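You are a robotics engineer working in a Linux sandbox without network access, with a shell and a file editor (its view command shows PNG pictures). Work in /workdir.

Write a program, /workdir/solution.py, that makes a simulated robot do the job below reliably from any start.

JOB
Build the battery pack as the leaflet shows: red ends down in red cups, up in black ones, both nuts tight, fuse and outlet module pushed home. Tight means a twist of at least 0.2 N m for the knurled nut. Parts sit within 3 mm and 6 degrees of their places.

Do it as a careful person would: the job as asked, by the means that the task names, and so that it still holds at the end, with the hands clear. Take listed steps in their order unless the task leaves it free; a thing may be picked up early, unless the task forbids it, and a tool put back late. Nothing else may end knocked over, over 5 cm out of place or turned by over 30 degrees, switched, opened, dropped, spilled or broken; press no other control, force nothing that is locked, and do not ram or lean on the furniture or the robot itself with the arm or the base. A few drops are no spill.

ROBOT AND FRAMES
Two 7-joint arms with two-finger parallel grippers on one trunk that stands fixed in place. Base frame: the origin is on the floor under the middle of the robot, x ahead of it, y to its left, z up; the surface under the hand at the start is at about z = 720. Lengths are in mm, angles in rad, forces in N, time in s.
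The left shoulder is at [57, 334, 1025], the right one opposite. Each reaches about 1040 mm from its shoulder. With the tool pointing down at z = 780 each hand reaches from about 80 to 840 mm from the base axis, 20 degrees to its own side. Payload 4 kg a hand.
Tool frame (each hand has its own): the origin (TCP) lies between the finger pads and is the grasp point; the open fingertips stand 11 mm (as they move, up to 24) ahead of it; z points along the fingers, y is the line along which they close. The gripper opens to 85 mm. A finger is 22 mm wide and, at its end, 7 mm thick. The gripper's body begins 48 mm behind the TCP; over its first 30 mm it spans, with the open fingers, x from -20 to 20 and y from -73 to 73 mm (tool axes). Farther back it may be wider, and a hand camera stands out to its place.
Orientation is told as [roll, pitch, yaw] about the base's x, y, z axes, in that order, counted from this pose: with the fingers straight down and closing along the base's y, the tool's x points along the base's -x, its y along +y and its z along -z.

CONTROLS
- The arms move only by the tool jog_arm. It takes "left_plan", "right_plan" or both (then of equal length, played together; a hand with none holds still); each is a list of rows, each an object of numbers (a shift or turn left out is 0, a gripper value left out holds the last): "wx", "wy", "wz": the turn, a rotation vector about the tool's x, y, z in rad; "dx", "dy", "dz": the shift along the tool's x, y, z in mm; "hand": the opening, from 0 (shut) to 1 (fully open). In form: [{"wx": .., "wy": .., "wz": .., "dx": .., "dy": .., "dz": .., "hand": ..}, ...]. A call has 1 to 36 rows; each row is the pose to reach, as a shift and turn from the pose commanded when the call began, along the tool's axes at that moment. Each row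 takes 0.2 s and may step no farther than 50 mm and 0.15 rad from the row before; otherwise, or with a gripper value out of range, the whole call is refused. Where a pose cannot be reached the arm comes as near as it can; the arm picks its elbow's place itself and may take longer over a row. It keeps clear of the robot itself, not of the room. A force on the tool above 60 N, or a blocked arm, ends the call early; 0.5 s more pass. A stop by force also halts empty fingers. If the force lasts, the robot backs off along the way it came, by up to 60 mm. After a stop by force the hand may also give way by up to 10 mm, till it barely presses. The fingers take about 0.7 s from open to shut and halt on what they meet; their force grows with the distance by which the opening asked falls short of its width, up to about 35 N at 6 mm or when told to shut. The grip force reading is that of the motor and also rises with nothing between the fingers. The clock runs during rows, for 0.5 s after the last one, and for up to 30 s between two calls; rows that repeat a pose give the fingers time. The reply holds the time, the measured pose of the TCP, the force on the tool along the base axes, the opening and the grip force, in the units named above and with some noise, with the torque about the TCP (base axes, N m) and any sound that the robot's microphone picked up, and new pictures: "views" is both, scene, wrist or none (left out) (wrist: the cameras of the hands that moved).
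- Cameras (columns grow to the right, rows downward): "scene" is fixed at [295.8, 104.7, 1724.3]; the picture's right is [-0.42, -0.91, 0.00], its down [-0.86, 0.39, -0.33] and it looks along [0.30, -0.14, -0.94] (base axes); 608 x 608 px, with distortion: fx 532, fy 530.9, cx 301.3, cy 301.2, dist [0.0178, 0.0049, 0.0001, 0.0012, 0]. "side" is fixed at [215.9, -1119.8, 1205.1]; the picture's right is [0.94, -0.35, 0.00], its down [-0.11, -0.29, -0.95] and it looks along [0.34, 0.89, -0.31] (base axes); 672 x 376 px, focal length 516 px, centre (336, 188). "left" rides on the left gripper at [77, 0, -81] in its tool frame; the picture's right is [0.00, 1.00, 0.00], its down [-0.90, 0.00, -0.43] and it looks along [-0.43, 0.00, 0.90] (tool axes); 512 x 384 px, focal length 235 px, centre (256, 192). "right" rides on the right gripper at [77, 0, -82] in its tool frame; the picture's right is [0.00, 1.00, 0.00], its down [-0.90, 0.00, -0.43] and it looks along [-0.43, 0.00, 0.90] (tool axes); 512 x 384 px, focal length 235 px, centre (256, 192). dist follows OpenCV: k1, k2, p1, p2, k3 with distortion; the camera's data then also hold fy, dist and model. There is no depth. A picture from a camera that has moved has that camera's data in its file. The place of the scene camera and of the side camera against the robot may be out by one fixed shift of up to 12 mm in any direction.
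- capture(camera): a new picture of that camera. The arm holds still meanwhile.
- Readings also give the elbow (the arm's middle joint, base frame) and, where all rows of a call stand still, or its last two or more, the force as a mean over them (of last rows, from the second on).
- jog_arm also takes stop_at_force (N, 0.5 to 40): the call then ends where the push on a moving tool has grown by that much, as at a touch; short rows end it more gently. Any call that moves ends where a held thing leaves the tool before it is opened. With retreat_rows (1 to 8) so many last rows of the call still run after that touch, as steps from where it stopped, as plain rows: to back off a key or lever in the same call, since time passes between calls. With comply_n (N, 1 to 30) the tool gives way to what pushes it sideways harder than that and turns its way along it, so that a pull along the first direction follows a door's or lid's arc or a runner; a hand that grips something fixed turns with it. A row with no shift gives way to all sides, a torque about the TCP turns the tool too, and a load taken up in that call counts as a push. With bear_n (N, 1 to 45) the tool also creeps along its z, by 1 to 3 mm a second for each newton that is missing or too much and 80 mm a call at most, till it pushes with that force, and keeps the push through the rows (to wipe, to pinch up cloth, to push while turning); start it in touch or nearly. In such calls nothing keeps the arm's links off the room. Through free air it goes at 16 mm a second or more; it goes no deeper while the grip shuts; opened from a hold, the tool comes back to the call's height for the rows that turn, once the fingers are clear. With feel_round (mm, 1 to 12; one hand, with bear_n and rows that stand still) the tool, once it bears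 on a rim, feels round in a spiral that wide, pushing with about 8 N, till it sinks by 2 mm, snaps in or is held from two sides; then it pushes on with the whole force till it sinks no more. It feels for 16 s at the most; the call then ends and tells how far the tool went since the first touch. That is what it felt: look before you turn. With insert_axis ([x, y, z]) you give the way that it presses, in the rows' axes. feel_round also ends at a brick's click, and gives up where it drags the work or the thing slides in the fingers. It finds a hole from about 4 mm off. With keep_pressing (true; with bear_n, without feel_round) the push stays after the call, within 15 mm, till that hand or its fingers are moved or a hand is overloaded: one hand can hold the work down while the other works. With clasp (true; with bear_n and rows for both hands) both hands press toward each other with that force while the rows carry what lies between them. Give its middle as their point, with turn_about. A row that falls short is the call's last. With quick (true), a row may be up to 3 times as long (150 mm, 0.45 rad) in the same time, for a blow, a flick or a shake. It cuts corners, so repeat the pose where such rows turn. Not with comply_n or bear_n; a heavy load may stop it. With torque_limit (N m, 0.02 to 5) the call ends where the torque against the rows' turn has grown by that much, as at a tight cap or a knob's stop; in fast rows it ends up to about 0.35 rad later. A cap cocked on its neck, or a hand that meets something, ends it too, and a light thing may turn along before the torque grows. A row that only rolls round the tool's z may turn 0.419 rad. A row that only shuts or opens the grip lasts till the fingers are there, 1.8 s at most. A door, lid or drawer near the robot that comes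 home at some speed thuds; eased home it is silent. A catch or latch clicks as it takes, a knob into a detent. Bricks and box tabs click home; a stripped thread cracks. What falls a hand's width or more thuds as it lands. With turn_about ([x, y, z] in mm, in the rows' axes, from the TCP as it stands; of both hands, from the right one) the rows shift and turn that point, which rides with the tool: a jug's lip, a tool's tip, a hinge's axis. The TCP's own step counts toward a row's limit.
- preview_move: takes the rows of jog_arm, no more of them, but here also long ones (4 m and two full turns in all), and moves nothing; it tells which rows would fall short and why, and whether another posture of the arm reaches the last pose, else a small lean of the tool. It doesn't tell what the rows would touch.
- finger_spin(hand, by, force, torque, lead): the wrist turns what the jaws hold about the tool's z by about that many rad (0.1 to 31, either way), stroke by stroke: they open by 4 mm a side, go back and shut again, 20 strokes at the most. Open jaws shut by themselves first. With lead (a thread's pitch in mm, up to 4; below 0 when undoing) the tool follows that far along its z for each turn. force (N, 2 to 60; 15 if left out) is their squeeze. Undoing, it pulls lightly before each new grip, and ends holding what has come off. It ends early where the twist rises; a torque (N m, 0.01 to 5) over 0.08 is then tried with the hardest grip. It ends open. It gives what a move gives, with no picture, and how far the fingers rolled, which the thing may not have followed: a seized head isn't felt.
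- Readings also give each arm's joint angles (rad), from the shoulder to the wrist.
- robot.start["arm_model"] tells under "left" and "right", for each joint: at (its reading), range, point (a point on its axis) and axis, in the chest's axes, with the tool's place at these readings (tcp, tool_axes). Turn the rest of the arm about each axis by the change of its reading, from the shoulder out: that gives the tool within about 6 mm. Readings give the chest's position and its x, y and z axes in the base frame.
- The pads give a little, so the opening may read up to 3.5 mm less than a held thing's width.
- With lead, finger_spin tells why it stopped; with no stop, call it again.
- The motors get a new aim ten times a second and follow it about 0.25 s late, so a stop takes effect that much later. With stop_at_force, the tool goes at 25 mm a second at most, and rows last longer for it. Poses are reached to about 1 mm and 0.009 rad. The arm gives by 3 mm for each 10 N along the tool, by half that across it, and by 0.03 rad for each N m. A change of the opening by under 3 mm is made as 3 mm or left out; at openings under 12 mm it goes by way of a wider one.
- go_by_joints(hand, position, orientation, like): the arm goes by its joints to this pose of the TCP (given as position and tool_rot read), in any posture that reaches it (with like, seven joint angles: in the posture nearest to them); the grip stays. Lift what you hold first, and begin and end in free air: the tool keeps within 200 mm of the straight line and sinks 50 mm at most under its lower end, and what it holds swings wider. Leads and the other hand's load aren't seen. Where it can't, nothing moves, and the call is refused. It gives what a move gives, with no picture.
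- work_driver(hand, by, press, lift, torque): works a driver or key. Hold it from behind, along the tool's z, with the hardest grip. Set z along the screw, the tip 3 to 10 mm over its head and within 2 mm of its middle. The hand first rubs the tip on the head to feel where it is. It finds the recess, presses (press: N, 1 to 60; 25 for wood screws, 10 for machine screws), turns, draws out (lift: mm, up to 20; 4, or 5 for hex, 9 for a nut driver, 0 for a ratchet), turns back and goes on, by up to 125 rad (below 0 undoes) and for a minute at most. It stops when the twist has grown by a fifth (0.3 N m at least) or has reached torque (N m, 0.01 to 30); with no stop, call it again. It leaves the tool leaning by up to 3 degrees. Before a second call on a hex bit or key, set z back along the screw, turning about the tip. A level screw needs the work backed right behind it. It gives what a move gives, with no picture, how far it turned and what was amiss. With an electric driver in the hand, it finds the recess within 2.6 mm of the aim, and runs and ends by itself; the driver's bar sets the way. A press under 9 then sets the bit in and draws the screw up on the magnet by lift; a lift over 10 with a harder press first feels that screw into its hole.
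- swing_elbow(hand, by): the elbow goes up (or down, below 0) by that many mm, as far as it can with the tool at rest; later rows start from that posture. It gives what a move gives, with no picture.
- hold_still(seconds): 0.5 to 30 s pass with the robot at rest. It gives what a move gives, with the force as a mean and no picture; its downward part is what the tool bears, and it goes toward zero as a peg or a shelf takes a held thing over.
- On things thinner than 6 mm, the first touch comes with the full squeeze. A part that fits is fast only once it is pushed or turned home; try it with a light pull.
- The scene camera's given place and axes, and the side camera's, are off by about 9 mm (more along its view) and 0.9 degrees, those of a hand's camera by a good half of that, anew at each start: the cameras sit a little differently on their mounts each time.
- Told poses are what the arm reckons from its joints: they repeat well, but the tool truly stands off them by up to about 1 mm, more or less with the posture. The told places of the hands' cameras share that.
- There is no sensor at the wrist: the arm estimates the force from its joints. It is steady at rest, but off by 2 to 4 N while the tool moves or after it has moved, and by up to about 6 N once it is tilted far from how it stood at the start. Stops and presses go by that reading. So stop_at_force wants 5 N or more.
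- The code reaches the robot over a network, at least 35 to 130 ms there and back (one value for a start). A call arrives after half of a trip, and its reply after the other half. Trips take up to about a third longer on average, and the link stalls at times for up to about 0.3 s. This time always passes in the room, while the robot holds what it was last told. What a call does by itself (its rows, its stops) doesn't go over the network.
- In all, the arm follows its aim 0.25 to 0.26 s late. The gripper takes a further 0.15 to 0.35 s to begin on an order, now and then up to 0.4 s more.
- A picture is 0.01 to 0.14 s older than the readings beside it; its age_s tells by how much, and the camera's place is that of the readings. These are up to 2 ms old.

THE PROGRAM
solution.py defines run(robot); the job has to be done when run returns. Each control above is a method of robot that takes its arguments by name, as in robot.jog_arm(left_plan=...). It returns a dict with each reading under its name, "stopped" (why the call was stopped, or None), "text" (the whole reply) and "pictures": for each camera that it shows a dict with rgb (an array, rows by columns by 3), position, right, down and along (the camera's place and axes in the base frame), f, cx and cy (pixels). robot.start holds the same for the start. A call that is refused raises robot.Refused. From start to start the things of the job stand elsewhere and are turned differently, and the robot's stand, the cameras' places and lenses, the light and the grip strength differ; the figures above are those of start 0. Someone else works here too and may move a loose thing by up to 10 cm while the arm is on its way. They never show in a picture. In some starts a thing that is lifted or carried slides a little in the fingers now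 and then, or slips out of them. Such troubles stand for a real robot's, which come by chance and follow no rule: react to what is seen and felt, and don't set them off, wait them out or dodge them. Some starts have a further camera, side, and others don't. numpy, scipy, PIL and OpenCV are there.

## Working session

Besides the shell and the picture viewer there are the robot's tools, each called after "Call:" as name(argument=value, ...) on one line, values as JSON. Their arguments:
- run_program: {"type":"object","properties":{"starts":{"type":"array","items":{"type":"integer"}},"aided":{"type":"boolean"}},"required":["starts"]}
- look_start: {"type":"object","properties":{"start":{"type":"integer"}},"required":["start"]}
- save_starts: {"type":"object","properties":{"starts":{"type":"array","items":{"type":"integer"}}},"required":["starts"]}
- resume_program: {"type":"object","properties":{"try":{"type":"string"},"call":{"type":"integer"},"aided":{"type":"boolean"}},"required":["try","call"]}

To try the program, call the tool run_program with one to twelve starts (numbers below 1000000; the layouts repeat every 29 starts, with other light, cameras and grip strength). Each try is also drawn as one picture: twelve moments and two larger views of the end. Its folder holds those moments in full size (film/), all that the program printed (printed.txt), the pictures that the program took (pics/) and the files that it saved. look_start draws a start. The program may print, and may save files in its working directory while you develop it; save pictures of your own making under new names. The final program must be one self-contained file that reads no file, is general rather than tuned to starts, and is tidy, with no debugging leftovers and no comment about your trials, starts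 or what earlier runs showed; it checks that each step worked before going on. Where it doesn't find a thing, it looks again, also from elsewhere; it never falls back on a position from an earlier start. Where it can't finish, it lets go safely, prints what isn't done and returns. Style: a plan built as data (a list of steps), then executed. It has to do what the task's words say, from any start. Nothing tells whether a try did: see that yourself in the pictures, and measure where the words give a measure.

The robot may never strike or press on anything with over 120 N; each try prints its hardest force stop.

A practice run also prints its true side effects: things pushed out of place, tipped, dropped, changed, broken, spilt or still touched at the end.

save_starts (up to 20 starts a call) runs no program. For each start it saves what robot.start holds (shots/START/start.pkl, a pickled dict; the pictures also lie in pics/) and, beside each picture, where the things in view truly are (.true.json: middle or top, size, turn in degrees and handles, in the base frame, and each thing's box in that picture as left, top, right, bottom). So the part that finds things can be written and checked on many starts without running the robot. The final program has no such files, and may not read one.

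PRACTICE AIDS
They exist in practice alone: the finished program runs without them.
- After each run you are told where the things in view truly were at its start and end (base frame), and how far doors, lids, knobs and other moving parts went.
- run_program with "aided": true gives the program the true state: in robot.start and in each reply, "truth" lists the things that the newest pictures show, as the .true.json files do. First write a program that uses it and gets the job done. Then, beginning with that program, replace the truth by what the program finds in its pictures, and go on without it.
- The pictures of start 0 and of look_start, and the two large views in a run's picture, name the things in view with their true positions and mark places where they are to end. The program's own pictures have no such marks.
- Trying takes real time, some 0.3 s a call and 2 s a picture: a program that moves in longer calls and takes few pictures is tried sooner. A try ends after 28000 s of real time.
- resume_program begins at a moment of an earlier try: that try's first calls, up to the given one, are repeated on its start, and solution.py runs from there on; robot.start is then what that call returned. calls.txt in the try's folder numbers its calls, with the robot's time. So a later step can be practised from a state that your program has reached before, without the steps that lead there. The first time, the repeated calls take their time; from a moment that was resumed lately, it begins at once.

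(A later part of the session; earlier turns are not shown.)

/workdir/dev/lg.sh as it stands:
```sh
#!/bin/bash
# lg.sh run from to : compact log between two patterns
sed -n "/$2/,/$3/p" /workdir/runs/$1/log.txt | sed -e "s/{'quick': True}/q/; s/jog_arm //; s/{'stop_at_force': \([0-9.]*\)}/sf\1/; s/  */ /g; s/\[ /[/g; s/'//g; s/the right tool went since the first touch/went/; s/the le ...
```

Call:
run_program(starts=[59,60,50,46,44,47,48,49,51])

```text
start 59: the program ran to its end; ended at 634 s after 505 calls; force stops 0; side effects: none; picture: runs/015_start59/film.png
truly, at the start (base frame, mm): lithium cell middle [540.0, 287.0, 764.0], turned -154.0 degrees; lithium cell middle [768.0, 280.0, 764.0], turned 167.0 degrees; lithium cell middle [822.0, 269.0, 764.0], turned 157.0 degrees; lithium cell middle [822.0, 64.0, 764.0], turned -80.0 degrees; lithium cell middle [607.0, 123.0, 764.0], turned 90.0 degrees; lithium cell middle [815.0, 110.0, 764.0], turned -86.0 degrees; lithium cell middle [499.0, 267.0, 764.0], turned 44.0 degrees; lithium cell middle [597.0, -136.0, 764.0], turned 113.0 degrees; spacer sleeve middle [676.0, 164.0, 760.0], turned 78.0 degrees; spacer sleeve middle [642.0, 240.0, 760.0], turned 2.0 degrees; cell holder middle [550.0, 40.0, 750.0], turned -90.0 degrees; red link middle [612.0, -193.0, 737.0], turned -83.0 degrees; blue link middle [754.0, -286.0, 737.0], turned -101.0 degrees; black link middle [762.0, -375.0, 737.0], turned -62.0 degrees; protection board middle [670.0, -350.0, 752.0], turned -90.0 degrees; knurled nut middle [531.0, -314.0, 739.0], turned 153.0 degrees
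truly, at the end (base frame, mm): lithium cell middle [738.0, -77.0, 773.0], turned -131.0 degrees; lithium cell middle [702.0, -104.0, 773.0], turned 138.0 degrees; lithium cell middle [702.0, -131.0, 773.0], turned -59.0 degrees; lithium cell middle [738.0, -131.0, 773.0], turned 155.0 degrees; lithium cell middle [702.0, -50.0, 773.0], turned 45.0 degrees; lithium cell middle [738.0, -104.0, 773.0], turned -130.0 degrees; lithium cell middle [702.0, -76.0, 773.0], turned 46.0 degrees; lithium cell middle [738.0, -50.0, 773.0], turned 174.0 degrees; spacer sleeve middle [720.0, -12.0, 769.0], turned 33.0 degrees; spacer sleeve middle [720.0, -168.0, 769.0], turned -43.0 degrees; cell holder middle [719.0, -90.0, 806.0], turned -90.0 degrees; red link middle [720.0, -50.0, 811.0], turned -90.0 degrees; blue link middle [720.0, -90.0, 811.0], turned -90.0 degrees; black link middle [720.0, -131.0, 811.0], turned -89.0 degrees; protection board middle [670.0, -354.0, 752.0], turned -89.0 degrees; knurled nut middle [531.0, -314.0, 739.0], turned 153.0 degrees
black link: the black link may have slid in the fingers
board: the part slipped out of the fingers
board: no board was found
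board: no board was found
board: no board was found
board: no board was found
Not done: board; nut 1; nut 2; fuse; outlet module
END t634 calls 505

start 60: the program ran to its end; ended at 1296 s after 729 calls; force stops 0; side effects: none; picture: runs/015_start60/film.png
truly, at the start (base frame, mm): lithium cell middle [753.0, 322.0, 764.0], turned -37.0 degrees; lithium cell middle [497.0, 178.0, 764.0], turned 8.0 degrees; lithium cell middle [633.0, 201.0, 764.0], turned 30.0 degrees; lithium cell middle [846.0, -92.0, 752.0], turned -124.0 degrees; lithium cell middle [697.0, 224.0, 764.0], turned 57.0 degrees; lithium cell middle [637.0, 287.0, 764.0], turned -126.0 degrees; lithium cell middle [810.0, 195.0, 764.0], turned -37.0 degrees; lithium cell middle [663.0, 121.0, 764.0], turned -136.0 degrees; spacer sleeve middle [519.0, 238.0, 760.0], turned 83.0 degrees; spacer sleeve middle [561.0, 352.0, 760.0], turned 64.0 degrees; cell holder middle [550.0, 90.0, 750.0], turned -90.0 degrees; red link middle [721.0, -172.0, 737.0], turned -93.0 degrees; blue link middle [770.0, -270.0, 737.0], turned -90.0 degrees; black link middle [770.0, -340.0, 737.0], turned -90.0 degrees; protection board middle [670.0, -300.0, 752.0], turned -90.0 degrees; knurled nut middle [550.0, -70.0, 739.0], turned -90.0 degrees
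truly, at the end (base frame, mm): lithium cell middle [738.0, 1.0, 773.0], turned -67.0 degrees; lithium cell middle [701.0, -25.0, 773.0], turned -69.0 degrees; lithium cell middle [701.0, 2.0, 773.0], turned 76.0 degrees; lithium cell middle [701.0, -79.0, 773.0], turned 18.0 degrees; lithium cell middle [737.0, -80.0, 773.0], turned 18.0 degrees; lithium cell middle [737.0, -26.0, 773.0], turned -160.0 degrees; lithium cell middle [738.0, -53.0, 773.0], turned -97.0 degrees; lithium cell middle [701.0, -52.0, 773.0], turned -167.0 degrees; spacer sleeve middle [719.0, -117.0, 769.0], turned -112.0 degrees; spacer sleeve middle [719.0, 39.0, 769.0], turned 6.0 degrees; cell holder middle [719.0, -39.0, 806.0], turned -90.0 degrees; red link middle [719.0, 2.0, 811.0], turned -90.0 degrees; blue link middle [719.0, -38.0, 811.0], turned -90.0 degrees; black link middle [719.0, -79.0, 811.0], turned 90.0 degrees; protection board middle [720.0, -39.0, 828.0], turned -90.0 degrees; knurled nut middle [720.0, 39.0, 829.0], turned -106.0 degrees
cell 4, red end down: the cell may have slid in the fingers
sleeve 2: the sleeve may have slid in the fingers
red link: the red link may have slid in the fingers
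nut 1: the nut is not where it was
nut 1: jog_arm was refused: row 1 steps farther than a row can; nothing moved
nut 1: jog_arm was refused: row 1 steps farther than a row can; nothing moved
nut 2: the nut is not where it was
nut 2: the nut may have slid in the fingers
nut 2: jog_arm was refused: row 1 steps farther than a row can; nothing moved
nut 2: jog_arm was refused: row 1 steps farther than a row can; nothing moved
fuse: the fuse may have slid in the fingers
fuse: the fuse may have slid in the fingers
fuse: the fuse may have slid in the fingers
outlet module: the outlet may have slid in the fingers
END t1296 calls 729

start 50: the program ran to its end; ended at 1053 s after 670 calls; force stops 0; side effects: none; picture: runs/015_start50/film.png
truly, at the start (base frame, mm): lithium cell middle [828.0, 234.0, 764.0], turned 122.0 degrees; lithium cell middle [579.0, 212.0, 764.0], turned -179.0 degrees; lithium cell middle [628.0, 158.0, 764.0], turned -107.0 degrees; lithium cell middle [863.0, -90.0, 732.0], turned 135.0 degrees; lithium cell middle [683.0, 218.0, 764.0], turned -47.0 degrees; lithium cell middle [749.0, 297.0, 764.0], turned -10.0 degrees; lithium cell middle [640.0, 324.0, 752.0], turned -100.0 degrees; lithium cell middle [646.0, -102.0, 764.0], turned -9.0 degrees; spacer sleeve middle [743.0, 145.0, 760.0], turned -178.0 degrees; spacer sleeve middle [612.0, 123.0, 760.0], turned -36.0 degrees; cell holder middle [550.0, 40.0, 750.0], turned -90.0 degrees; red link middle [789.0, -274.0, 737.0], turned 142.0 degrees; blue link middle [622.0, -188.0, 737.0], turned -79.0 degrees; black link middle [770.0, -390.0, 737.0], turned -90.0 degrees; protection board middle [670.0, -350.0, 752.0], turned -90.0 degrees; knurled nut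 middle [538.0, -129.0, 739.0], turned 60.0 degrees
truly, at the end (base frame, mm): lithium cell middle [738.0, -129.0, 773.0], turned -45.0 degrees; lithium cell middle [699.0, -76.0, 773.0], turned -120.0 degrees; lithium cell middle [699.0, -49.0, 773.0], turned -150.0 degrees; lithium cell middle [702.0, -130.0, 773.0], turned 8.0 degrees; lithium cell middle [735.0, -76.0, 773.0], turned 123.0 degrees; lithium cell middle [700.0, -103.0, 773.0], turned -39.0 degrees; lithium cell middle [736.0, -102.0, 773.0], turned -158.0 degrees; lithium cell middle [734.0, -48.0, 773.0], turned 53.0 degrees; spacer sleeve middle [715.0, -11.0, 769.0], turned 144.0 degrees; spacer sleeve middle [721.0, -167.0, 769.0], turned -49.0 degrees; cell holder middle [719.0, -89.0, 806.0], turned -88.0 degrees; red link middle [717.0, -49.0, 811.0], turned -88.0 degrees; blue link middle [719.0, -89.0, 811.0], turned 91.0 degrees; black link middle [720.0, -130.0, 811.0], turned -88.0 degrees; protection board middle [719.0, -89.0, 828.0], turned -88.0 degrees; knurled nut middle [715.0, -11.0, 829.0], turned 27.0 degrees
cell 7, red end down: the cell may have slid in the fingers
cell 7, red end down: the cell may have slid in the fingers
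cell 8, red end down: the part slipped out of the fingers
cell 8, red end down: the cell may have slid in the fingers
red link: the red link may have slid in the fingers
black link: the black link may have slid in the fingers
blue link: the blue link may have slid in the fingers
nut 1: jog_arm was refused: row 1 steps farther than a row can; nothing moved
nut 1: jog_arm was refused: row 1 steps farther than a row can; nothing moved
nut 2: the part slipped out of the fingers
nut 2: the fingers did not shut on the nut
nut 2: the fingers did not shut on the nut
nut 2: the fingers met something on the way to the nut
nut 2: no way was found to fit the nut
Not done: nut 2; fuse; outlet module
END t1053 calls 670

start 46: the program ran to its end; ended at 1223 s after 638 calls; force stops 0; side effects: none; picture: runs/015_start46/film.png
truly, at the start (base frame, mm): lithium cell middle [737.0, 342.0, 735.0], turned -169.0 degrees; lithium cell middle [516.0, 189.0, 764.0], turned -119.0 degrees; lithium cell middle [734.0, 181.0, 764.0], turned 89.0 degrees; lithium cell middle [812.0, -92.0, 764.0], turned 170.0 degrees; lithium cell middle [605.0, 139.0, 764.0], turned 16.0 degrees; lithium cell middle [671.0, 200.0, 764.0], turned 114.0 degrees; lithium cell middle [821.0, 174.0, 764.0], turned 26.0 degrees; lithium cell middle [652.0, 2.0, 764.0], turned 155.0 degrees; spacer sleeve middle [590.0, 354.0, 727.0], turned -153.0 degrees; spacer sleeve middle [720.0, 236.0, 760.0], turned -165.0 degrees; cell holder middle [550.0, 40.0, 750.0], turned -90.0 degrees; red link middle [770.0, -250.0, 737.0], turned -90.0 degrees; blue link middle [755.0, -327.0, 737.0], turned -30.0 degrees; black link middle [770.0, -390.0, 737.0], turned -90.0 degrees; protection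 board middle [670.0, -350.0, 752.0], turned -90.0 degrees; knurled nut middle [514.0, -282.0, 739.0], turned -177.0 degrees
truly, at the end (base frame, mm): lithium cell middle [700.0, -131.0, 773.0], turned -119.0 degrees; lithium cell middle [699.0, -76.0, 773.0], turned 180.0 degrees; lithium cell middle [699.0, -103.0, 773.0], turned 60.0 degrees; lithium cell middle [699.0, -50.0, 773.0], turned -174.0 degrees; lithium cell middle [736.0, -103.0, 773.0], turned -28.0 degrees; lithium cell middle [735.0, -76.0, 773.0], turned -38.0 degrees; lithium cell middle [736.0, -130.0, 773.0], turned 35.0 degrees; lithium cell middle [735.0, -49.0, 773.0], turned -159.0 degrees; spacer sleeve middle [719.0, -167.0, 769.0], turned -9.0 degrees; spacer sleeve middle [717.0, -12.0, 769.0], turned 146.0 degrees; cell holder middle [717.0, -90.0, 806.0], turned -89.0 degrees; red link middle [717.0, -49.0, 811.0], turned -89.0 degrees; blue link middle [717.0, -90.0, 811.0], turned 91.0 degrees; black link middle [718.0, -130.0, 811.0], turned 91.0 degrees; protection board middle [718.0, -89.0, 828.0], turned -89.0 degrees; knurled nut middle [716.0, -12.0, 829.0], turned -177.0 degrees
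sleeve 2: the sleeve may have slid in the fingers
nut 1: jog_arm was refused: row 1 steps farther than a row can; nothing moved
nut 1: jog_arm was refused: row 1 steps farther than a row can; nothing moved
nut 2: jog_arm was refused: row 1 steps farther than a row can; nothing moved
nut 2: jog_arm was refused: row 1 steps farther than a row can; nothing moved
nut 2: jog_arm was refused: row 1 steps farther than a row can; nothing moved
outlet module: the outlet may have slid in the fingers
END t1223 calls 638

start 44: the program ran to its end; ended at 1169 s after 637 calls; force stops 0; side effects: none; picture: runs/015_start44/film.png
truly, at the start (base frame, mm): lithium cell middle [727.0, 160.0, 764.0], turned -52.0 degrees; lithium cell middle [810.0, 154.0, 764.0], turned -116.0 degrees; lithium cell middle [640.0, 303.0, 764.0], turned 43.0 degrees; lithium cell middle [822.0, 74.0, 764.0], turned 169.0 degrees; lithium cell middle [733.0, 335.0, 764.0], turned 134.0 degrees; lithium cell middle [514.0, 227.0, 764.0], turned 51.0 degrees; lithium cell middle [656.0, 393.0, 729.0], turned 0.0 degrees; lithium cell middle [659.0, 110.0, 764.0], turned 165.0 degrees; spacer sleeve middle [627.0, 252.0, 760.0], turned -145.0 degrees; spacer sleeve middle [721.0, 254.0, 760.0], turned -138.0 degrees; cell holder middle [550.0, 90.0, 750.0], turned -90.0 degrees; red link middle [789.0, -266.0, 737.0], turned -54.0 degrees; blue link middle [626.0, -150.0, 737.0], turned -148.0 degrees; black link middle [770.0, -340.0, 737.0], turned -90.0 degrees; protection board middle [670.0, -300.0, 752.0], turned -90.0 degrees; knurled nut middle [515.0, -254.0, 739.0], turned 69.0 degrees
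truly, at the end (base frame, mm): lithium cell middle [701.0, 1.0, 773.0], turned -7.0 degrees; lithium cell middle [737.0, -53.0, 773.0], turned -146.0 degrees; lithium cell middle [702.0, -54.0, 773.0], turned 13.0 degrees; lithium cell middle [702.0, -81.0, 773.0], turned -80.0 degrees; lithium cell middle [737.0, 0.0, 773.0], turned 103.0 degrees; lithium cell middle [701.0, -26.0, 773.0], turned 38.0 degrees; lithium cell middle [737.0, -81.0, 773.0], turned -161.0 degrees; lithium cell middle [737.0, -26.0, 773.0], turned -90.0 degrees; spacer sleeve middle [719.0, -118.0, 769.0], turned 113.0 degrees; spacer sleeve middle [719.0, 38.0, 769.0], turned 162.0 degrees; cell holder middle [719.0, -40.0, 806.0], turned -90.0 degrees; red link middle [719.0, 1.0, 811.0], turned 90.0 degrees; blue link middle [720.0, -39.0, 811.0], turned -90.0 degrees; black link middle [719.0, -80.0, 811.0], turned 90.0 degrees; protection board middle [720.0, -40.0, 828.0], turned -90.0 degrees; knurled nut middle [719.0, -118.0, 829.0], turned 39.0 degrees
cell 7, red end down: the cell may have slid in the fingers
red link: the red link may have slid in the fingers
nut 1: jog_arm was refused: row 1 steps farther than a row can; nothing moved
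nut 1: jog_arm was refused: row 1 steps farther than a row can; nothing moved
nut 2: jog_arm was refused: row 1 steps farther than a row can; nothing moved
nut 2: jog_arm was refused: row 1 steps farther than a row can; nothing moved
fuse: the fingers did not shut on the fuse
END t1169 calls 637

start 47: the program ran to its end; ended at 1348 s after 740 calls; force stops 0; side effects: none; picture: runs/015_start47/film.png
truly, at the start (base frame, mm): lithium cell middle [539.0, 286.0, 764.0], turned -146.0 degrees; lithium cell middle [758.0, 277.0, 764.0], turned -50.0 degrees; lithium cell middle [591.0, 167.0, 764.0], turned 39.0 degrees; lithium cell middle [843.0, 52.0, 752.0], turned -79.0 degrees; lithium cell middle [634.0, 231.0, 764.0], turned 26.0 degrees; lithium cell middle [656.0, 194.0, 764.0], turned 10.0 degrees; lithium cell middle [721.0, 289.0, 764.0], turned 179.0 degrees; lithium cell middle [866.0, -89.0, 752.0], turned -32.0 degrees; spacer sleeve middle [789.0, 236.0, 760.0], turned -8.0 degrees; spacer sleeve middle [650.0, 131.0, 760.0], turned 64.0 degrees; cell holder middle [550.0, 40.0, 750.0], turned -90.0 degrees; red link middle [584.0, -316.0, 737.0], turned 25.0 degrees; blue link middle [770.0, -320.0, 737.0], turned -90.0 degrees; black link middle [770.0, -390.0, 737.0], turned -90.0 degrees; protection board middle [670.0, -350.0, 752.0], turned -90.0 degrees; knurled nut middle [591.0, -412.0, 739.0], turned 112.0 degrees
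truly, at the end (base frame, mm): lithium cell middle [697.0, -76.0, 773.0], turned 87.0 degrees; lithium cell middle [736.0, -130.0, 773.0], turned 117.0 degrees; lithium cell middle [697.0, -49.0, 773.0], turned 72.0 degrees; lithium cell middle [699.0, -130.0, 773.0], turned -70.0 degrees; lithium cell middle [733.0, -75.0, 773.0], turned 50.0 degrees; lithium cell middle [735.0, -102.0, 773.0], turned -28.0 degrees; lithium cell middle [699.0, -103.0, 773.0], turned 151.0 degrees; lithium cell middle [733.0, -49.0, 773.0], turned 0.0 degrees; spacer sleeve middle [718.0, -167.0, 769.0], turned 25.0 degrees; spacer sleeve middle [714.0, -11.0, 769.0], turned 22.0 degrees; cell holder middle [716.0, -89.0, 806.0], turned -89.0 degrees; red link middle [715.0, -49.0, 811.0], turned -88.0 degrees; blue link middle [716.0, -89.0, 811.0], turned 92.0 degrees; black link middle [717.0, -130.0, 811.0], turned 92.0 degrees; protection board middle [717.0, -89.0, 828.0], turned -88.0 degrees; knurled nut middle [714.0, -11.0, 829.0], turned 126.0 degrees
cell 3, red end down: the cell may have slid in the fingers
cell 4, red end down: the cell may have slid in the fingers
cell 7, red end down: the cell may have slid in the fingers
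sleeve 2: the sleeve may have slid in the fingers
red link: the red link may have slid in the fingers
blue link: the blue link may have slid in the fingers
nut 1: jog_arm was refused: row 1 steps farther than a row can; nothing moved
nut 1: jog_arm was refused: row 1 steps farther than a row can; nothing moved
nut 1: jog_arm was refused: row 1 steps farther than a row can; nothing moved
nut 2: jog_arm was refused: row 1 steps farther than a row can; nothing moved
nut 2: jog_arm was refused: row 1 steps farther than a row can; nothing moved
fuse: the fuse may have slid in the fingers
fuse: the part slipped out of the fingers
fuse: the fuse may have slid in the fingers
fuse: the fuse may have slid in the fingers
END t1348 calls 740

start 48: the program ran to its end; ended at 1155 s after 578 calls; force stops 0; side effects: none; picture: runs/015_start48/film.png
truly, at the start (base frame, mm): lithium cell middle [588.0, 300.0, 764.0], turned 15.0 degrees; lithium cell middle [641.0, 196.0, 764.0], turned 133.0 degrees; lithium cell middle [624.0, 107.0, 764.0], turned -113.0 degrees; lithium cell middle [864.0, 78.0, 729.0], turned -92.0 degrees; lithium cell middle [753.0, 139.0, 764.0], turned -8.0 degrees; lithium cell middle [750.0, 207.0, 764.0], turned -111.0 degrees; lithium cell middle [515.0, 175.0, 764.0], turned -138.0 degrees; lithium cell middle [668.0, 87.0, 764.0], turned -6.0 degrees; spacer sleeve middle [653.0, 299.0, 760.0], turned 94.0 degrees; spacer sleeve middle [788.0, 168.0, 760.0], turned 81.0 degrees; cell holder middle [550.0, 40.0, 750.0], turned -90.0 degrees; red link middle [621.0, -217.0, 737.0], turned -15.0 degrees; blue link middle [770.0, -320.0, 737.0], turned -90.0 degrees; black link middle [770.0, -390.0, 737.0], turned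 -90.0 degrees; protection board middle [670.0, -350.0, 752.0], turned -90.0 degrees; knurled nut middle [550.0, -120.0, 739.0], turned -90.0 degrees
truly, at the end (base frame, mm): lithium cell middle [700.0, -103.0, 773.0], turned -11.0 degrees; lithium cell middle [700.0, -76.0, 773.0], turned -73.0 degrees; lithium cell middle [698.0, -50.0, 773.0], turned -156.0 degrees; lithium cell middle [701.0, -130.0, 773.0], turned 126.0 degrees; lithium cell middle [736.0, -102.0, 773.0], turned -51.0 degrees; lithium cell middle [737.0, -129.0, 773.0], turned -173.0 degrees; lithium cell middle [735.0, -75.0, 773.0], turned -146.0 degrees; lithium cell middle [734.0, -48.0, 773.0], turned -4.0 degrees; spacer sleeve middle [720.0, -167.0, 769.0], turned 50.0 degrees; spacer sleeve middle [716.0, -11.0, 769.0], turned 38.0 degrees; cell holder middle [717.0, -89.0, 806.0], turned -88.0 degrees; red link middle [716.0, -48.0, 811.0], turned 92.0 degrees; blue link middle [718.0, -89.0, 811.0], turned -88.0 degrees; black link middle [719.0, -129.0, 811.0], turned 93.0 degrees; protection board middle [718.0, -89.0, 828.0], turned -88.0 degrees; knurled nut middle [715.0, -11.0, 829.0], turned -124.0 degrees
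nut 1: jog_arm was refused: row 1 steps farther than a row can; nothing moved
nut 1: jog_arm was refused: row 1 steps farther than a row can; nothing moved
nut 2: jog_arm was refused: row 1 steps farther than a row can; nothing moved
nut 2: jog_arm was refused: row 1 steps farther than a row can; nothing moved
END t1155 calls 578

start 49: the program ran to its end; ended at 386 s after 278 calls; force stops 0; side effects: none; picture: runs/015_start49/film.png
truly, at the start (base frame, mm): lithium cell middle [844.0, 16.0, 752.0], turned -59.0 degrees; lithium cell middle [745.0, 59.0, 764.0], turned 8.0 degrees; lithium cell middle [729.0, 20.0, 764.0], turned 66.0 degrees; lithium cell middle [806.0, -57.0, 764.0], turned -178.0 degrees; lithium cell middle [645.0, 173.0, 764.0], turned 55.0 degrees; lithium cell middle [556.0, 157.0, 764.0], turned -174.0 degrees; lithium cell middle [665.0, 104.0, 764.0], turned 48.0 degrees; lithium cell middle [840.0, -32.0, 752.0], turned -88.0 degrees; spacer sleeve middle [536.0, 94.0, 760.0], turned 119.0 degrees; spacer sleeve middle [495.0, -206.0, 760.0], turned -34.0 degrees; cell holder middle [550.0, -60.0, 750.0], turned -90.0 degrees; red link middle [738.0, -345.0, 737.0], turned -39.0 degrees; blue link middle [770.0, -420.0, 737.0], turned -90.0 degrees; black link middle [770.0, -490.0, 737.0], turned -90.0 degrees; protection board middle [670.0, -450.0, 752.0], turned -90.0 degrees; knurled nut middle [520.0, -249.0, 739.0], turned -114.0 degrees
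truly, at the end (base frame, mm): lithium cell middle [738.0, -231.0, 773.0], turned 72.0 degrees; lithium cell middle [702.0, -149.0, 773.0], turned -23.0 degrees; lithium cell middle [739.0, -150.0, 773.0], turned 113.0 degrees; lithium cell middle [738.0, -203.0, 773.0], turned -148.0 degrees; lithium cell middle [702.0, -177.0, 773.0], turned 4.0 degrees; lithium cell middle [738.0, -177.0, 773.0], turned -156.0 degrees; lithium cell middle [702.0, -203.0, 773.0], turned -14.0 degrees; lithium cell middle [702.0, -230.0, 773.0], turned -17.0 degrees; spacer sleeve middle [720.0, -268.0, 769.0], turned 130.0 degrees; spacer sleeve middle [721.0, -113.0, 769.0], turned 25.0 degrees; cell holder middle [721.0, -190.0, 806.0], turned -90.0 degrees; red link middle [516.0, 87.0, 737.0], turned 30.0 degrees; blue link middle [770.0, -420.0, 737.0], turned -90.0 degrees; black link middle [770.0, -490.0, 737.0], turned -90.0 degrees; protection board middle [670.0, -450.0, 752.0], turned -90.0 degrees; knurled nut middle [520.0, -249.0, 739.0], turned -114.0 degrees
cell 8, red end down: the cell may have slid in the fingers
red link: the red link may have slid in the fingers
red link: stopped in row 5 (left hand): the arm was blocked (upper arm on something outside); the commanded pose is now the measured one
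red link: stopped in row 2 (left hand): the arm was blocked; the commanded pose is now the measured one
red link: stopped in row 2 (left hand): the arm was blocked (upper arm on something outside); the commanded pose is now the measured one
red link: stopped in row 2 (left hand): the arm was blocked (upper arm on something outside); the commanded pose is now the measured one
Not done: red link; black link; blue link; board; nut 1; nut 2; fuse; outlet module
END t386 calls 278

start 51: the program ran to its end; ended at 1146 s after 586 calls; force stops 0; side effects: none; picture: runs/015_start51/film.png
truly, at the start (base frame, mm): lithium cell middle [654.0, 164.0, 764.0], turned -177.0 degrees; lithium cell middle [498.0, 252.0, 764.0], turned 25.0 degrees; lithium cell middle [520.0, 197.0, 764.0], turned -76.0 degrees; lithium cell middle [665.0, 64.0, 764.0], turned 165.0 degrees; lithium cell middle [605.0, 343.0, 729.0], turned 176.0 degrees; lithium cell middle [670.0, 268.0, 764.0], turned -170.0 degrees; lithium cell middle [762.0, 280.0, 764.0], turned -60.0 degrees; lithium cell middle [602.0, -142.0, 764.0], turned 13.0 degrees; spacer sleeve middle [738.0, 103.0, 760.0], turned -117.0 degrees; spacer sleeve middle [596.0, 247.0, 760.0], turned -116.0 degrees; cell holder middle [550.0, 40.0, 750.0], turned -90.0 degrees; red link middle [770.0, -250.0, 737.0], turned -90.0 degrees; blue link middle [579.0, -296.0, 737.0], turned -81.0 degrees; black link middle [745.0, -342.0, 737.0], turned 164.0 degrees; protection board middle [670.0, -350.0, 752.0], turned -90.0 degrees; knurled nut middle [550.0, -120.0, 739.0], turned -90.0 degrees
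truly, at the end (base frame, mm): lithium cell middle [737.0, -103.0, 773.0], turned 140.0 degrees; lithium cell middle [700.0, -76.0, 773.0], turned 37.0 degrees; lithium cell middle [700.0, -104.0, 773.0], turned -90.0 degrees; lithium cell middle [700.0, -49.0, 773.0], turned 137.0 degrees; lithium cell middle [701.0, -130.0, 773.0], turned 133.0 degrees; lithium cell middle [737.0, -130.0, 773.0], turned -114.0 degrees; lithium cell middle [736.0, -76.0, 773.0], turned 136.0 degrees; lithium cell middle [735.0, -49.0, 773.0], turned 76.0 degrees; spacer sleeve middle [717.0, -11.0, 769.0], turned -161.0 degrees; spacer sleeve middle [719.0, -168.0, 769.0], turned -175.0 degrees; cell holder middle [718.0, -89.0, 806.0], turned -89.0 degrees; red link middle [717.0, -49.0, 811.0], turned -89.0 degrees; blue link middle [718.0, -89.0, 811.0], turned 92.0 degrees; black link middle [719.0, -130.0, 811.0], turned -89.0 degrees; protection board middle [718.0, -89.0, 828.0], turned -89.0 degrees; knurled nut middle [720.0, -168.0, 829.0], turned -137.0 degrees
nut 1: jog_arm was refused: row 1 steps farther than a row can; nothing moved
nut 1: jog_arm was refused: row 1 steps farther than a row can; nothing moved
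nut 2: jog_arm was refused: row 1 steps farther than a row can; nothing moved
nut 2: jog_arm was refused: row 1 steps farther than a row can; nothing moved
outlet module: the outlet may have slid in the fingers
END t1146 calls 586
```

```bash
cd /workdir; dev/lg.sh 015_start51 "STEP nut 1" "STEP nut 2" 200 | grep -v "follow base\|miss\| q [LR]" | head -50; echo; dev/lg.sh 015_start59 "STEP board" "END" 230 | grep -v " q L.* R " | head -50
```

```text
STEP nut 1 t458 call 310
 MOVE fetch right cost 3.2 [537.4 -356. 759.8] z [0.1 -0. -0.99] y [-0. -1. -0.] 26.0 0.5s
 v100 follow nut merit 0.70 moved [0.57 0.26 0. ] 0.56 err [0.01 0.01 -0.1 ]
 #314 t464.5 sf10 R [537.7 -355.2 759.8] r4 e[-0.3 0.5 0.1]/0.40 F[-0.9 0.9 2. ] o46.0
 #315 t466.4 R [537.6 -355.2 759.9] r1 e[-0.4 0.5 0.2]/0.46 F[-0.8 0.7 2. ] o25.4
 MOVE seat right cost 2.6 [718.2 -12.9 855.5] z [0.1 0.05 -0.99] y [0.5 -0.87 -0. ] None 0.0s
 v101 load nut merit 0.81 off [-0.17 0.2 -0.03 0.09] 
 #319 t472.0 R [719. -14. 866.4] r3 e[0.5 0.1 0.1]/0.17 F[-0.3 0.8 1.3] o25.4
 v102 load nut merit 0.80 off [-0.15 0.19 -0.04 0.11] 
 #321 t473.9 R [718.6 -14.6 867.2] r3 e[-0. -0.2 0.3]/0.32 F[-1.2 0.4 -0.3] o25.4
 v103 load nut merit 0.73 off [-0.15 0.19 -0.04 0.08] 
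 #323 t477.2 sf7.0 R [718.5 -13.8 855.2] r10 e[-0.1 0.8 6.1]/0.15 F[-0.8 -0.5 0.8] o25.4
 > touch
 sink h 0.5 drift [-0.1 0.8]
 #324 t478.6 R [717.8 -14.2 855.3] r1 e[-0.7 -0.4 0.1]/0.00 F[1. -0.5 0.2] o40.6
 #325 t479.9 R [717.2 -15.3 896.5] r3 e[-1.3 -1.5 -0.7]/0.11 F[1.4 0.5 -0.8] o40.6
 v104 bears nut True share 1.00 [0.85 0.97] [720. -13. 835.]
 #330 t484.3 R [718.9 -13.7 865.9] r3 e[-0.5 -0.4 -0.2]/0.27 F[-1.1 1.7 1.1] o37.1
 GAUGE 5.50 base [721.06 -90.68 732. 0. -0. 0.38]
 #332 t486.2 sf10 R [719.4 -13.5 853.1] r4 e[0. -0.2 0. ]/0.33 F[0.4 -0.4 0.7] o37.1
 #333 t550.0 finger_spin {hand: right, by: 31, force: 15, torque: 0.33, lead: 1.0} R [719.4 -12.9 851.1] F[0.4 -0.3 0.6] o38.2
 > {fingers rolled: 15.882, strokes: 6} 
 #334 REFUSED jog_arm was refused: row 1 steps farther than a row can; nothing moved
!! nut 1: was refused: row 1 steps farther than a row can; nothing moved
 #335 t551.4 R [719.4 -13.7 901.4] r3 e[-0. -0.8 0.3]/0.39 F[-0.9 -1.8 2.2] o38.2
 #365 t586.4 R [719.1 -12.1 865.4] r3 e[0.1 0.4 -0.2]/0.38 F[-1.9 0.7 0.2] o37.8
 GAUGE 4.50 base [720.41 -90.46 732. 0. -0. 0.46]
 #367 t588.2 sf10 R [718.9 -12.5 851.7] r4 e[-0.1 -0. 0.1]/0.19 F[0.4 1.3 -1. ] o38.2
 #368 t651.5 finger_spin {hand: right, by: 31, force: 15, torque: 0.33, lead: 1.0} R [717.5 -12.4 849.2] F[0.9 1.3 -0.3] o39.4
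 > {fingers rolled: 15.882, strokes: 6} 
 #369 REFUSED jog_arm was refused: row 1 steps farther than a row can; nothing moved
!! nut 1: was refused: row 1 steps farther than a row can; nothing moved
 #370 t652.8 R [717. -13.3 899.1] r3 e[-0.5 -0.9 -0.1]/0.21 F[-1. 0.3 -0.7] o39.4
 #400 t690.6 R [717.7 -10.6 864.4] r3 e[0.2 1. -0.3]/0.11 F[0. 0.3 0.5] o37.8
 GAUGE 0.75 base [719.65 -89.99 732. 0. -0. 1.21]
 #402 t692.4 sf10 R [717.6 -11.5 848.7] r4 e[0.1 0.1 0.5]/0.42 F[0.6 -0.7 1.7] o37.8
 #403 t732.6 finger_spin {hand: right, by: 31, force: 15, torque: 0.33, lead: 1.0} R [717. -12.2 848. ] F[1.1 -1.4 0.1] o39.4
 > the twist at the wrist rose to the torque asked for {fingers rolled: 6.685, strokes: 5} 
 #404 t733.7 R [717. -12.3 862.1] r2 e[-0. -0.1 0.1]/0.14 F[0.6 1.1 0.5] o39.4
 GAUGE 0.75 base [719.16 -90.23 732. 0. -0. 1.12]
 #406 t734.9 R [715.9 -12.1 888.4] r1 e[-1.1 0.1 -1.6]/0.17 F[-0.1 0.7 -1.1] o39.4
 v136 bears nut True share 1.00 [0.74 0.96] [717. -12. 830.]
STEP nut 2 t735 call 407

STEP board t406 call 299
 MOVE fetch right cost 1.1 [669.5 -368.4 769.6] z [0. 0.03 -1. ] y [1. -0. -0.] 36.0 0.1s
 #301 t412.9 q R [670.2 -368.6 795.3] r7 e[0.7 -0.2 -0.1]/0.26 F[-1.5 0.8 -0.1] o56.0 q7 1.3
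 v96 follow board merit 0.61 moved [-0.05 -0.41 0. ] 0.31 err [0.11 -0.01 -1.22]
 #303 t415.5 sf10 R [670.1 -369.1 768.9] r4 e[0.6 -0.2 0.5]/0.24 F[-2.4 0.9 0.4] o56.0
 #304 t417.3 R [670.2 -369.1 769.1] r1 e[0.7 -0.2 0.7]/0.24 F[-1.2 0.3 2.7] o36.0
 MOVE seat right cost 0.2 [719.4 -108.6 847. ] z [-0. 0.04 -1. ] y [1. 0. 0.] None 0.0s
 #306 t418.9 q R [669.2 -364.2 860.6] r9 e[19.8 -255.5 -19. ]/0.32 F[-1.2 -0.6 0.5] o2.9 q7 1.3
 > stopped in row 5 (right hand): the held thing left the tool {} 
!! board: the part slipped out of the fingers
 #307 t420.2 R [669.2 -364.1 911.4] r3 e[0. 0.1 0.8]/0.00 F[-1.1 1.1 -0.3] o0.0
STOCK missing [board] fuse[854 -377 728]/90 nut[550 -180 740] nut[531 -314 740] outl[892 -311 735]/180
!! board: no board was found
STOCK missing [board] fuse[854 -378 728]/90 nut[550 -180 740] nut[531 -314 740] outl[892 -311 735]/180
!! board: no board was found
STOCK missing [board] fuse[854 -378 728]/90 nut[550 -180 740] nut[531 -314 740] outl[891 -312 735]/180
!! board: no board was found
STOCK missing [board] fuse[854 -377 728]/90 nut[550 -180 740] nut[531 -314 740] outl[892 -311 735]/180
!! board: no board was found
!! Not done: board; nut 1; nut 2; fuse; outlet module
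END t634 calls 505
```

```bash
cd /workdir; dev/lg.sh 015_start49 "STEP red link" "END" 260 | head -70; echo; dev/lg.sh 015_start50 "STEP nut 2" "END" 230 | grep -v " q L.* R " | head -80
```

```text
STEP red link t349 call 254
 MOVE fetch right cost 1.6 [741.3 -347.9 753.4] z [0. -0. -1.] y [-0.63 -0.77 -0. ] 56.0 0.1s
 #256 t354.5 q R [741.3 -348.5 776.2] r14 e[0. -0.6 -0.7]/0.37 F[-0.4 -1.2 0.4] o76.5 q7 -0.6
 v84 follow red link merit 0.92 moved [0.27 0.82 0. ] 0.10 err [0.01 0.02 -0.09]
 #258 t356.5 sf10 R [740.9 -347. 752.3] r4 e[-0.6 0. -1. ]/0.41 F[0.2 -0.4 0.9] o76.5
 #259 t358.4 R [741. -347. 752.7] r1 e[-0.5 0. -0.6]/0.41 F[0.4 -0.3 0.9] o56.1
 MOVE seat right cost 0.1 [719.8 -143.9 827.5] z [-0. -0. -1.] y [1. -0. 0.] None 0.0s
 #261 t362.2 q R [719.1 -143.3 855.1] r15 e[-0.7 0.6 -0.3]/0.07 F[1.2 0.7 0.5] o56.1 q7 1.2
 v85 load red link merit 0.21 off [0.54 0.08 0.13 0.04] far 0.68 [-2.51 0.07 5.83 0.45]
!! red link: the red link may have slid in the fingers
 #263 t363.7 R [719.5 -144.5 905.4] r3 e[-0. -0.9 0.1]/0.19 F[-0.3 -2.2 -0.2] o56.1
 #265 t366.5 q L [518.9 280.2 957.5] r10 e[-67.8 186.9 31.5]/45.95 F[-1.9 0.3 0.9] o85.2 q7 0.7 R [683.5 -98.1 923.9] r10 e[63.5 -78.1 -36.1]/77.19 F[-0.4 -0.9 1.3] o56.1 q7 0.5
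 > stopped in row 5 (left hand): the arm was blocked (upper arm on something outside) {the left upper arm leant on something, up to 67 N: , hardest press of base, trunk or arm so far: 66 N, stops so far: 1} 
!! red link: stopped in row 5 (left hand): the arm was blocked (upper arm on something outside); the commanded pose is now the measured one
 #266 t367.7 R [683.5 -98.4 973.9] r3 e[0. -0.3 -0. ]/0.06 F[-0.4 -0.1 -0.2] o56.1
 > {hardest press of base, trunk or arm so far: 66 N, stops so far: 1} 
 #268 t369.9 q L [527.3 255. 956. ] r6 e[-59.4 161.7 30. ]/40.49 F[-0.6 -1.1 0.5] o85.2 q7 0.8 R [677.3 -90.8 972.3] r6 e[57.3 -70.8 12.3]/70.31 F[0.3 -0.3 -0.9] o56.1 q7 0.4
 > stopped in row 2 (left hand): the arm was blocked {the left upper arm leant on something, up to 67 N: , hardest press of base, trunk or arm so far: 66 N, stops so far: 2} 
!! red link: stopped in row 2 (left hand): the arm was blocked; the commanded pose is now the measured one
 #270 t371.7 q L [534. 238.5 953.7] r6 e[-52.7 145.2 27.7]/36.69 F[-0.5 -0.2 1. ] o85.2 q7 0.9 R [673.8 -86. 971. ] r6 e[53.8 -66. 11. ]/65.10 F[0.5 1. 0.4] o56.1 q7 0.3
 > stopped in row 2 (left hand): the arm was blocked (upper arm on something outside) {the left upper arm leant on something, up to 25 N: , hardest press of base, trunk or arm so far: 66 N, stops so far: 3} 
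!! red link: stopped in row 2 (left hand): the arm was blocked (upper arm on something outside); the commanded pose is now the measured one
 #272 t373.5 q L [543.1 218.3 950.8] r6 e[-43.6 125. 24.8]/32.02 F[-0.6 -0.5 0.5] o85.2 q7 1.1 R [669.6 -81.9 969. ] r6 e[49.6 -61.9 9. ]/59.60 F[0.6 -0.6 0.4] o56.1 q7 0.2
 > stopped in row 2 (left hand): the arm was blocked (upper arm on something outside) {the left upper arm leant on something, up to 53 N: , hardest press of base, trunk or arm so far: 66 N, stops so far: 4} 
!! red link: stopped in row 2 (left hand): the arm was blocked (upper arm on something outside); the commanded pose is now the measured one
!! Not done: red link; black link; blue link; board; nut 1; nut 2; fuse; outlet module
 #274 t375.6 q L [449.6 470.4 980.6] r6 e[-0.4 0.4 0.6]/0.27 F[1.4 -0.5 -0.6] o85.2 q7 0.5 R [518.8 89.9 819.3] r6 e[-1.4 -0.2 0.7]/0.33 F[0.3 0.8 0. ] o56.1 q7 -0.1
 > {hardest press of base, trunk or arm so far: 66 N, stops so far: 4} 
 #275 t380.8 sf7.0 R [519. 90.3 756.1] r22 e[-0.6 0.3 4.8]/0.18 F[0.7 -1.1 1.6] o56.1
 > stopped in row 22 (right hand): the force on the tool changed by as much as was asked {hardest press of base, trunk or arm so far: 66 N, stops so far: 4} 
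 sink h -0.8 drift [0.2 0.4]
 #276 t382.0 R [519. 90.3 756. ] r1 e[0. 0. -0.1]/0.00 F[1. -0.8 1. ] o70.5
 > {hardest press of base, trunk or arm so far: 66 N, stops so far: 4} 
 #278 t385.9 q L [449.9 470. 980.3] r12 e[-0.1 -0. 0.3]/0.29 F[1.8 0.7 -0.8] o85.2 q7 0.5 R [451. -469.2 980.1] r12 e[1. 0.8 0.1]/0.23 F[-1. -1.6 0.5] o70.5 q7 0.9
 > {hardest press of base, trunk or arm so far: 66 N, stops so far: 4} 
END t386 calls 278

STEP nut 2 t834 call 502
 MOVE fetch right cost 33.7 [843.8 -334.3 751.2] z [0.28 -0.01 -0.96] y [-0.04 -1. 0. ] 26.0 1.4s
 #504 t838.7 q R [845. -334.2 787.2] r9 e[1.1 0.1 0.2]/0.28 F[2.1 -0.4 -1. ] o46.5 q7 -0.1
 v173 follow nut merit 0.37 moved [0.39 1. 0. ] 2.65 err [-0.03 0.02 0.04]
 #506 t841.8 sf10 R [845. -333.3 751.5] r6 e[0.8 0.1 0.3]/0.14 F[1.3 -1.3 0.2] o46.5
 #507 t843.2 R [845. -333.3 751.3] r1 e[0.8 0.1 0.1]/0.14 F[1.4 -1.3 0.1] o25.7
 MOVE park right cost 33.0 [597.5 -111.6 763.3] z [0.26 0.11 -0.96] y [0.38 -0.92 0. ] None 1.2s
 #509 t848.2 q R [598.3 -111.7 780.2] r14 e[0.8 -0.1 0.9]/0.19 F[1.2 -0.4 -1.2] o25.7 q7 -0.2
 v174 load nut merit 0.36 off [0.13 0.2 0.03 -0.09] far 0.44 [-6.88 0.12 6.12 -16.27]
 #511 t849.3 R [597.1 -111.4 769.5] r1 e[-0.2 0.1 0.2]/0.35 F[1.4 -1.5 -0.6] o25.7
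 #512 t851.3 sf7.0 R [597.6 -111.4 763.3] r6 e[0.4 0.1 5.6]/0.21 F[1.1 -0.7 0.2] o25.1
 > touch
 sink h 0.0 drift [0.5 0. ]
 #513 t852.5 R [597.6 -111.4 763.3] r1 e[0. 0. 0.]/0.11 F[1.5 -0.8 0.1] o40.3
 #514 t853.7 R [597.9 -111.8 805.2] r3 e[0.3 -0.4 -0.1]/0.11 F[0.9 -1.3 -0.2] o40.3
 v175 follow nut merit 0.50 moved [0.48 -0.24 0. ] 0.63 err [-0.02 -0.01 0.02]
 MOVE fetch left cost 17.4 [582.2 -118.6 757.4] z [0.8 0.34 -0.5 ] y [0.39 -0.92 -0. ] 26.0 1.9s
 v176 follow nut merit 0.53 moved [-0.34 0.07 0. ] 0.03 err [0.02 0. -0. ]
 #519 t862.6 sf10 L [581.9 -118.4 758.9] r6 e[0. 0.1 1.5]/0.30 F[-4.7 0. 0. ] o45.9
 #520 t864.0 L [581.6 -118.5 759. ] r1 e[-0.3 0. 1.6]/0.25 F[-4.8 0.3 0.3] o25.7
 MOVE park left cost 10.8 [530.2 -100.5 759.8] z [-0.35 -0.36 -0.86] y [0.71 -0.71 -0. ] None 0.5s
 #522 t868.2 q L [529.6 -100.5 777.7] r14 e[-0.5 0. 1.9]/0.26 F[2.5 -0.9 -0.1] o25.7 q7 -0.8
 v177 load nut merit 0.58 off [0.07 -0.08 0.02 -0.39] 
 #524 t869.4 L [529.9 -100.4 766.4] r1 e[-0.2 0.3 0.5]/0.31 F[1.1 -1.1 -0.1] o25.7
 #525 t871.5 sf7.0 L [529.7 -100.5 759.5] r6 e[-0.3 0.1 5.2]/0.18 F[1.6 -1.2 0.6] o25.7
 > touch
 sink h -0.4 drift [-0.2 -0.1]
 #526 t872.7 L [529.6 -100.5 759.4] r1 e[-0.1 0. -0.1]/0.00 F[1.7 -1.3 0.1] o40.3
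 #527 t874.0 L [529.5 -100.8 802.3] r3 e[-0.2 -0.3 0.8]/0.42 F[1. -1.1 -0.1] o40.3
 v178 follow nut merit 0.50 moved [-0.05 0.72 0. ] 0.13 err [-0.1 0.01 -0.07]
 MOVE fetch left cost 7.7 [519.5 -107.1 764.5] z [0.03 -0.1 -0.99] y [-0.97 -0.26 -0. ] 26.0 0.9s
 #530 t878.2 q L [519.5 -107.8 784.1] r11 e[0. -0.6 -0. ]/0.27 F[-0.7 -0.4 -0.5] o46.5 q7 0.9
 v179 follow nut merit 0.54 moved [-0.22 -0.54 0. ] 0.85 err [0.01 -0.01 -0.07]
 #532 t879.8 sf10 L [519.2 -107.5 763.8] r3 e[-0. 0.1 -0.6]/0.35 F[-1.7 -0.3 1.3] o46.5
 #533 t881.9 L [519.1 -107.5 763.9] r1 e[-0.1 0.1 -0.5]/0.35 F[-1.7 -0.3 1.2] o25.7
 MOVE pass left cost 4.6 [519.7 -75.4 901.7] z [0.01 -1. -0.05] y [0.99 -0. 0.15] 26.0 0.0s
 v180 load nut merit 0.49 off [-0.14 0.01 0.03 -0. ] far 0.53 [-1.61 0.03 2.34 0.49]
 #538 t888.2 R [519.5 -151.6 901. ] r2 e[-0.7 0.5 -0.8]/0.32 F[1.2 -1.4 0. ] o40.3
 #539 t889.8 sf10 R [519.7 -128. 901. ] r3 e[-0.5 0.1 0.3]/0.22 F[0.5 -1.9 0.3] o40.3
 offered moved [-0.07 0.39 0.4 ]
 #541 t891.3 R [519.8 -128.1 901. ] r1 e[-0.4 0. 0.3]/0.22 F[0.3 -1.9 0.5] o26.0
 #542 t892.5 L [519.5 -75.6 901.5] r1 e[-0.3 -0.1 0. ]/0.23 F[1.4 -1.2 -5.5] o38.4
 #543 t893.7 L [519. -4.7 905. ] r3 e[-0.1 0.9 -0.1]/0.34 F[0.7 -1.2 -5.5] o38.4
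 MOVE seat right cost 0.0 [721.6 -167.3 863.4] z [-0. -0. -1.] y [0.29 -0.96 -0. ] None 0.0s
 > stopped in row 12 (right hand): the held thing left the tool {} 
!! nut 2: the part slipped out of the fingers
 #546 t898.2 R [722.2 -167.4 937.8] r3 e[-0.1 -0.1 -1.1]/0.17 F[2.3 -0.8 -0.2] o0.0
STOCK missing [] fuse[567 -287 740]/90 outl[592 -407 747] nut[875 -249 814]/78
 MOVE fetch right cost 6.0 [865.5 -264.7 825.8] z [0.41 0.72 -0.55] y [-0.91 0.33 -0.25] 26.0 0.7s
 #573 t938.6 q R [865.9 -263.5 873.1] r10 e[0.4 1.2 -0.9]/0.39 F[0.1 -1.3 -1. ] o45.9 q7 -1.1
 v195 follow nut merit 0.55 moved [-6.55 6.14 1.41] 3.64 err [0.02 0.01 0. ]
 #575 t941.5 sf10 R [860.6 -259.2 826.3] r7 e[0.1 0.2 -0.7]/0.20 F[0.8 -0.4 -0.4] o45.9
 #576 t942.9 R [860.7 -259.2 827.2] r1 e[0.2 0.2 0.2]/0.27 F[0.9 -0.4 -0.3] o0.0
 #577 t944.1 R [860.7 -259.4 826. ] r1 e[0.2 -0. -1. ]/0.27 F[0.8 -0.5 -0.6] o34.1
!! nut 2: the fingers did not shut on the nut
 #578 t945.3 R [860.3 -259.2 875.9] r3 e[-0.2 0.2 -1.1]/0.37 F[0.9 -0.1 -1.3] o34.1
STOCK missing [] fuse[567 -288 740]/90 outl[592 -407 747] nut[875 -257 819]/92
 MOVE fetch right cost 9.3 [866.1 -276.8 830.7] z [0.37 0.78 -0.51] y [-0.86 0.08 -0.5 ] 26.0 0.5s
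 #606 t975.5 q R [866.6 -276.6 884.2] r9 e[0.5 0.2 0.2]/0.26 F[1. -0.4 0.4] o45.9 q7 -0.9
 v208 follow nut merit 0.26 moved [6.98 6.82 0.12] 1.36 err [0.02 0.01 -0.01]
 #608 t978.7 sf10 R [872.1 -269.3 830.4] r9 e[-0.4 0.4 -0.6]/0.46 F[0.8 -0.8 0.1] o45.9
 #609 t980.1 R [872. -269.3 830.5] r1 e[-0.5 0.4 -0.5]/0.41 F[0.9 -0.8 0.2] o0.0
 #610 t981.5 R [872. -269.3 830.5] r1 e[-0.5 0.4 -0.5]/0.41 F[0.9 -0.8 0.2] o34.1
!! nut 2: the fingers did not shut on the nut
 #611 t983.0 R [872.1 -268.9 881.3] r3 e[-0.4 0.8 0.3]/0.26 F[1.8 -1.2 -0.9] o34.1
STOCK missing [] fuse[567 -287 740]/90 outl[592 -407 747] nut[903 -283 733]/90
 MOVE fetch right cost 40.7 [892. -289.5 753.8] z [0.46 0.3 -0.84] y [0.81 -0.52 0.26] 26.0 1.8s
 #639 t1015.4 q R [891.6 -289. 839.6] r7 e[-0.4 0.5 -0.8]/0.31 F[1.7 -0.6 -0.3] o46.5 q7 1.1
 v221 follow nut merit 0.44 moved [1.52 -0.47 0. ] 0.80 err [-0.01 -0.04 0. ]
 #641 t1018.5 sf10 R [894.3 -290. 793.9] r12 e[0.7 -0.2 40.1]/0.26 F[2.2 0.8 -0.1] o46.5
 > touch
!! nut 2: the fingers met something on the way to the nut
 #642 t1019.8 R [893.3 -289.6 844.1] r3 e[-1. 0.4 0.2]/0.11 F[2.4 0. -0.3] o46.5
STOCK missing [] fuse[567 -287 740]/90 outl[592 -406 747] nut[905 -281 733]/90
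!! nut 2: no way was found to fit the nut
!! Not done: nut 2; fuse; outlet module
END t1053 calls 670
```

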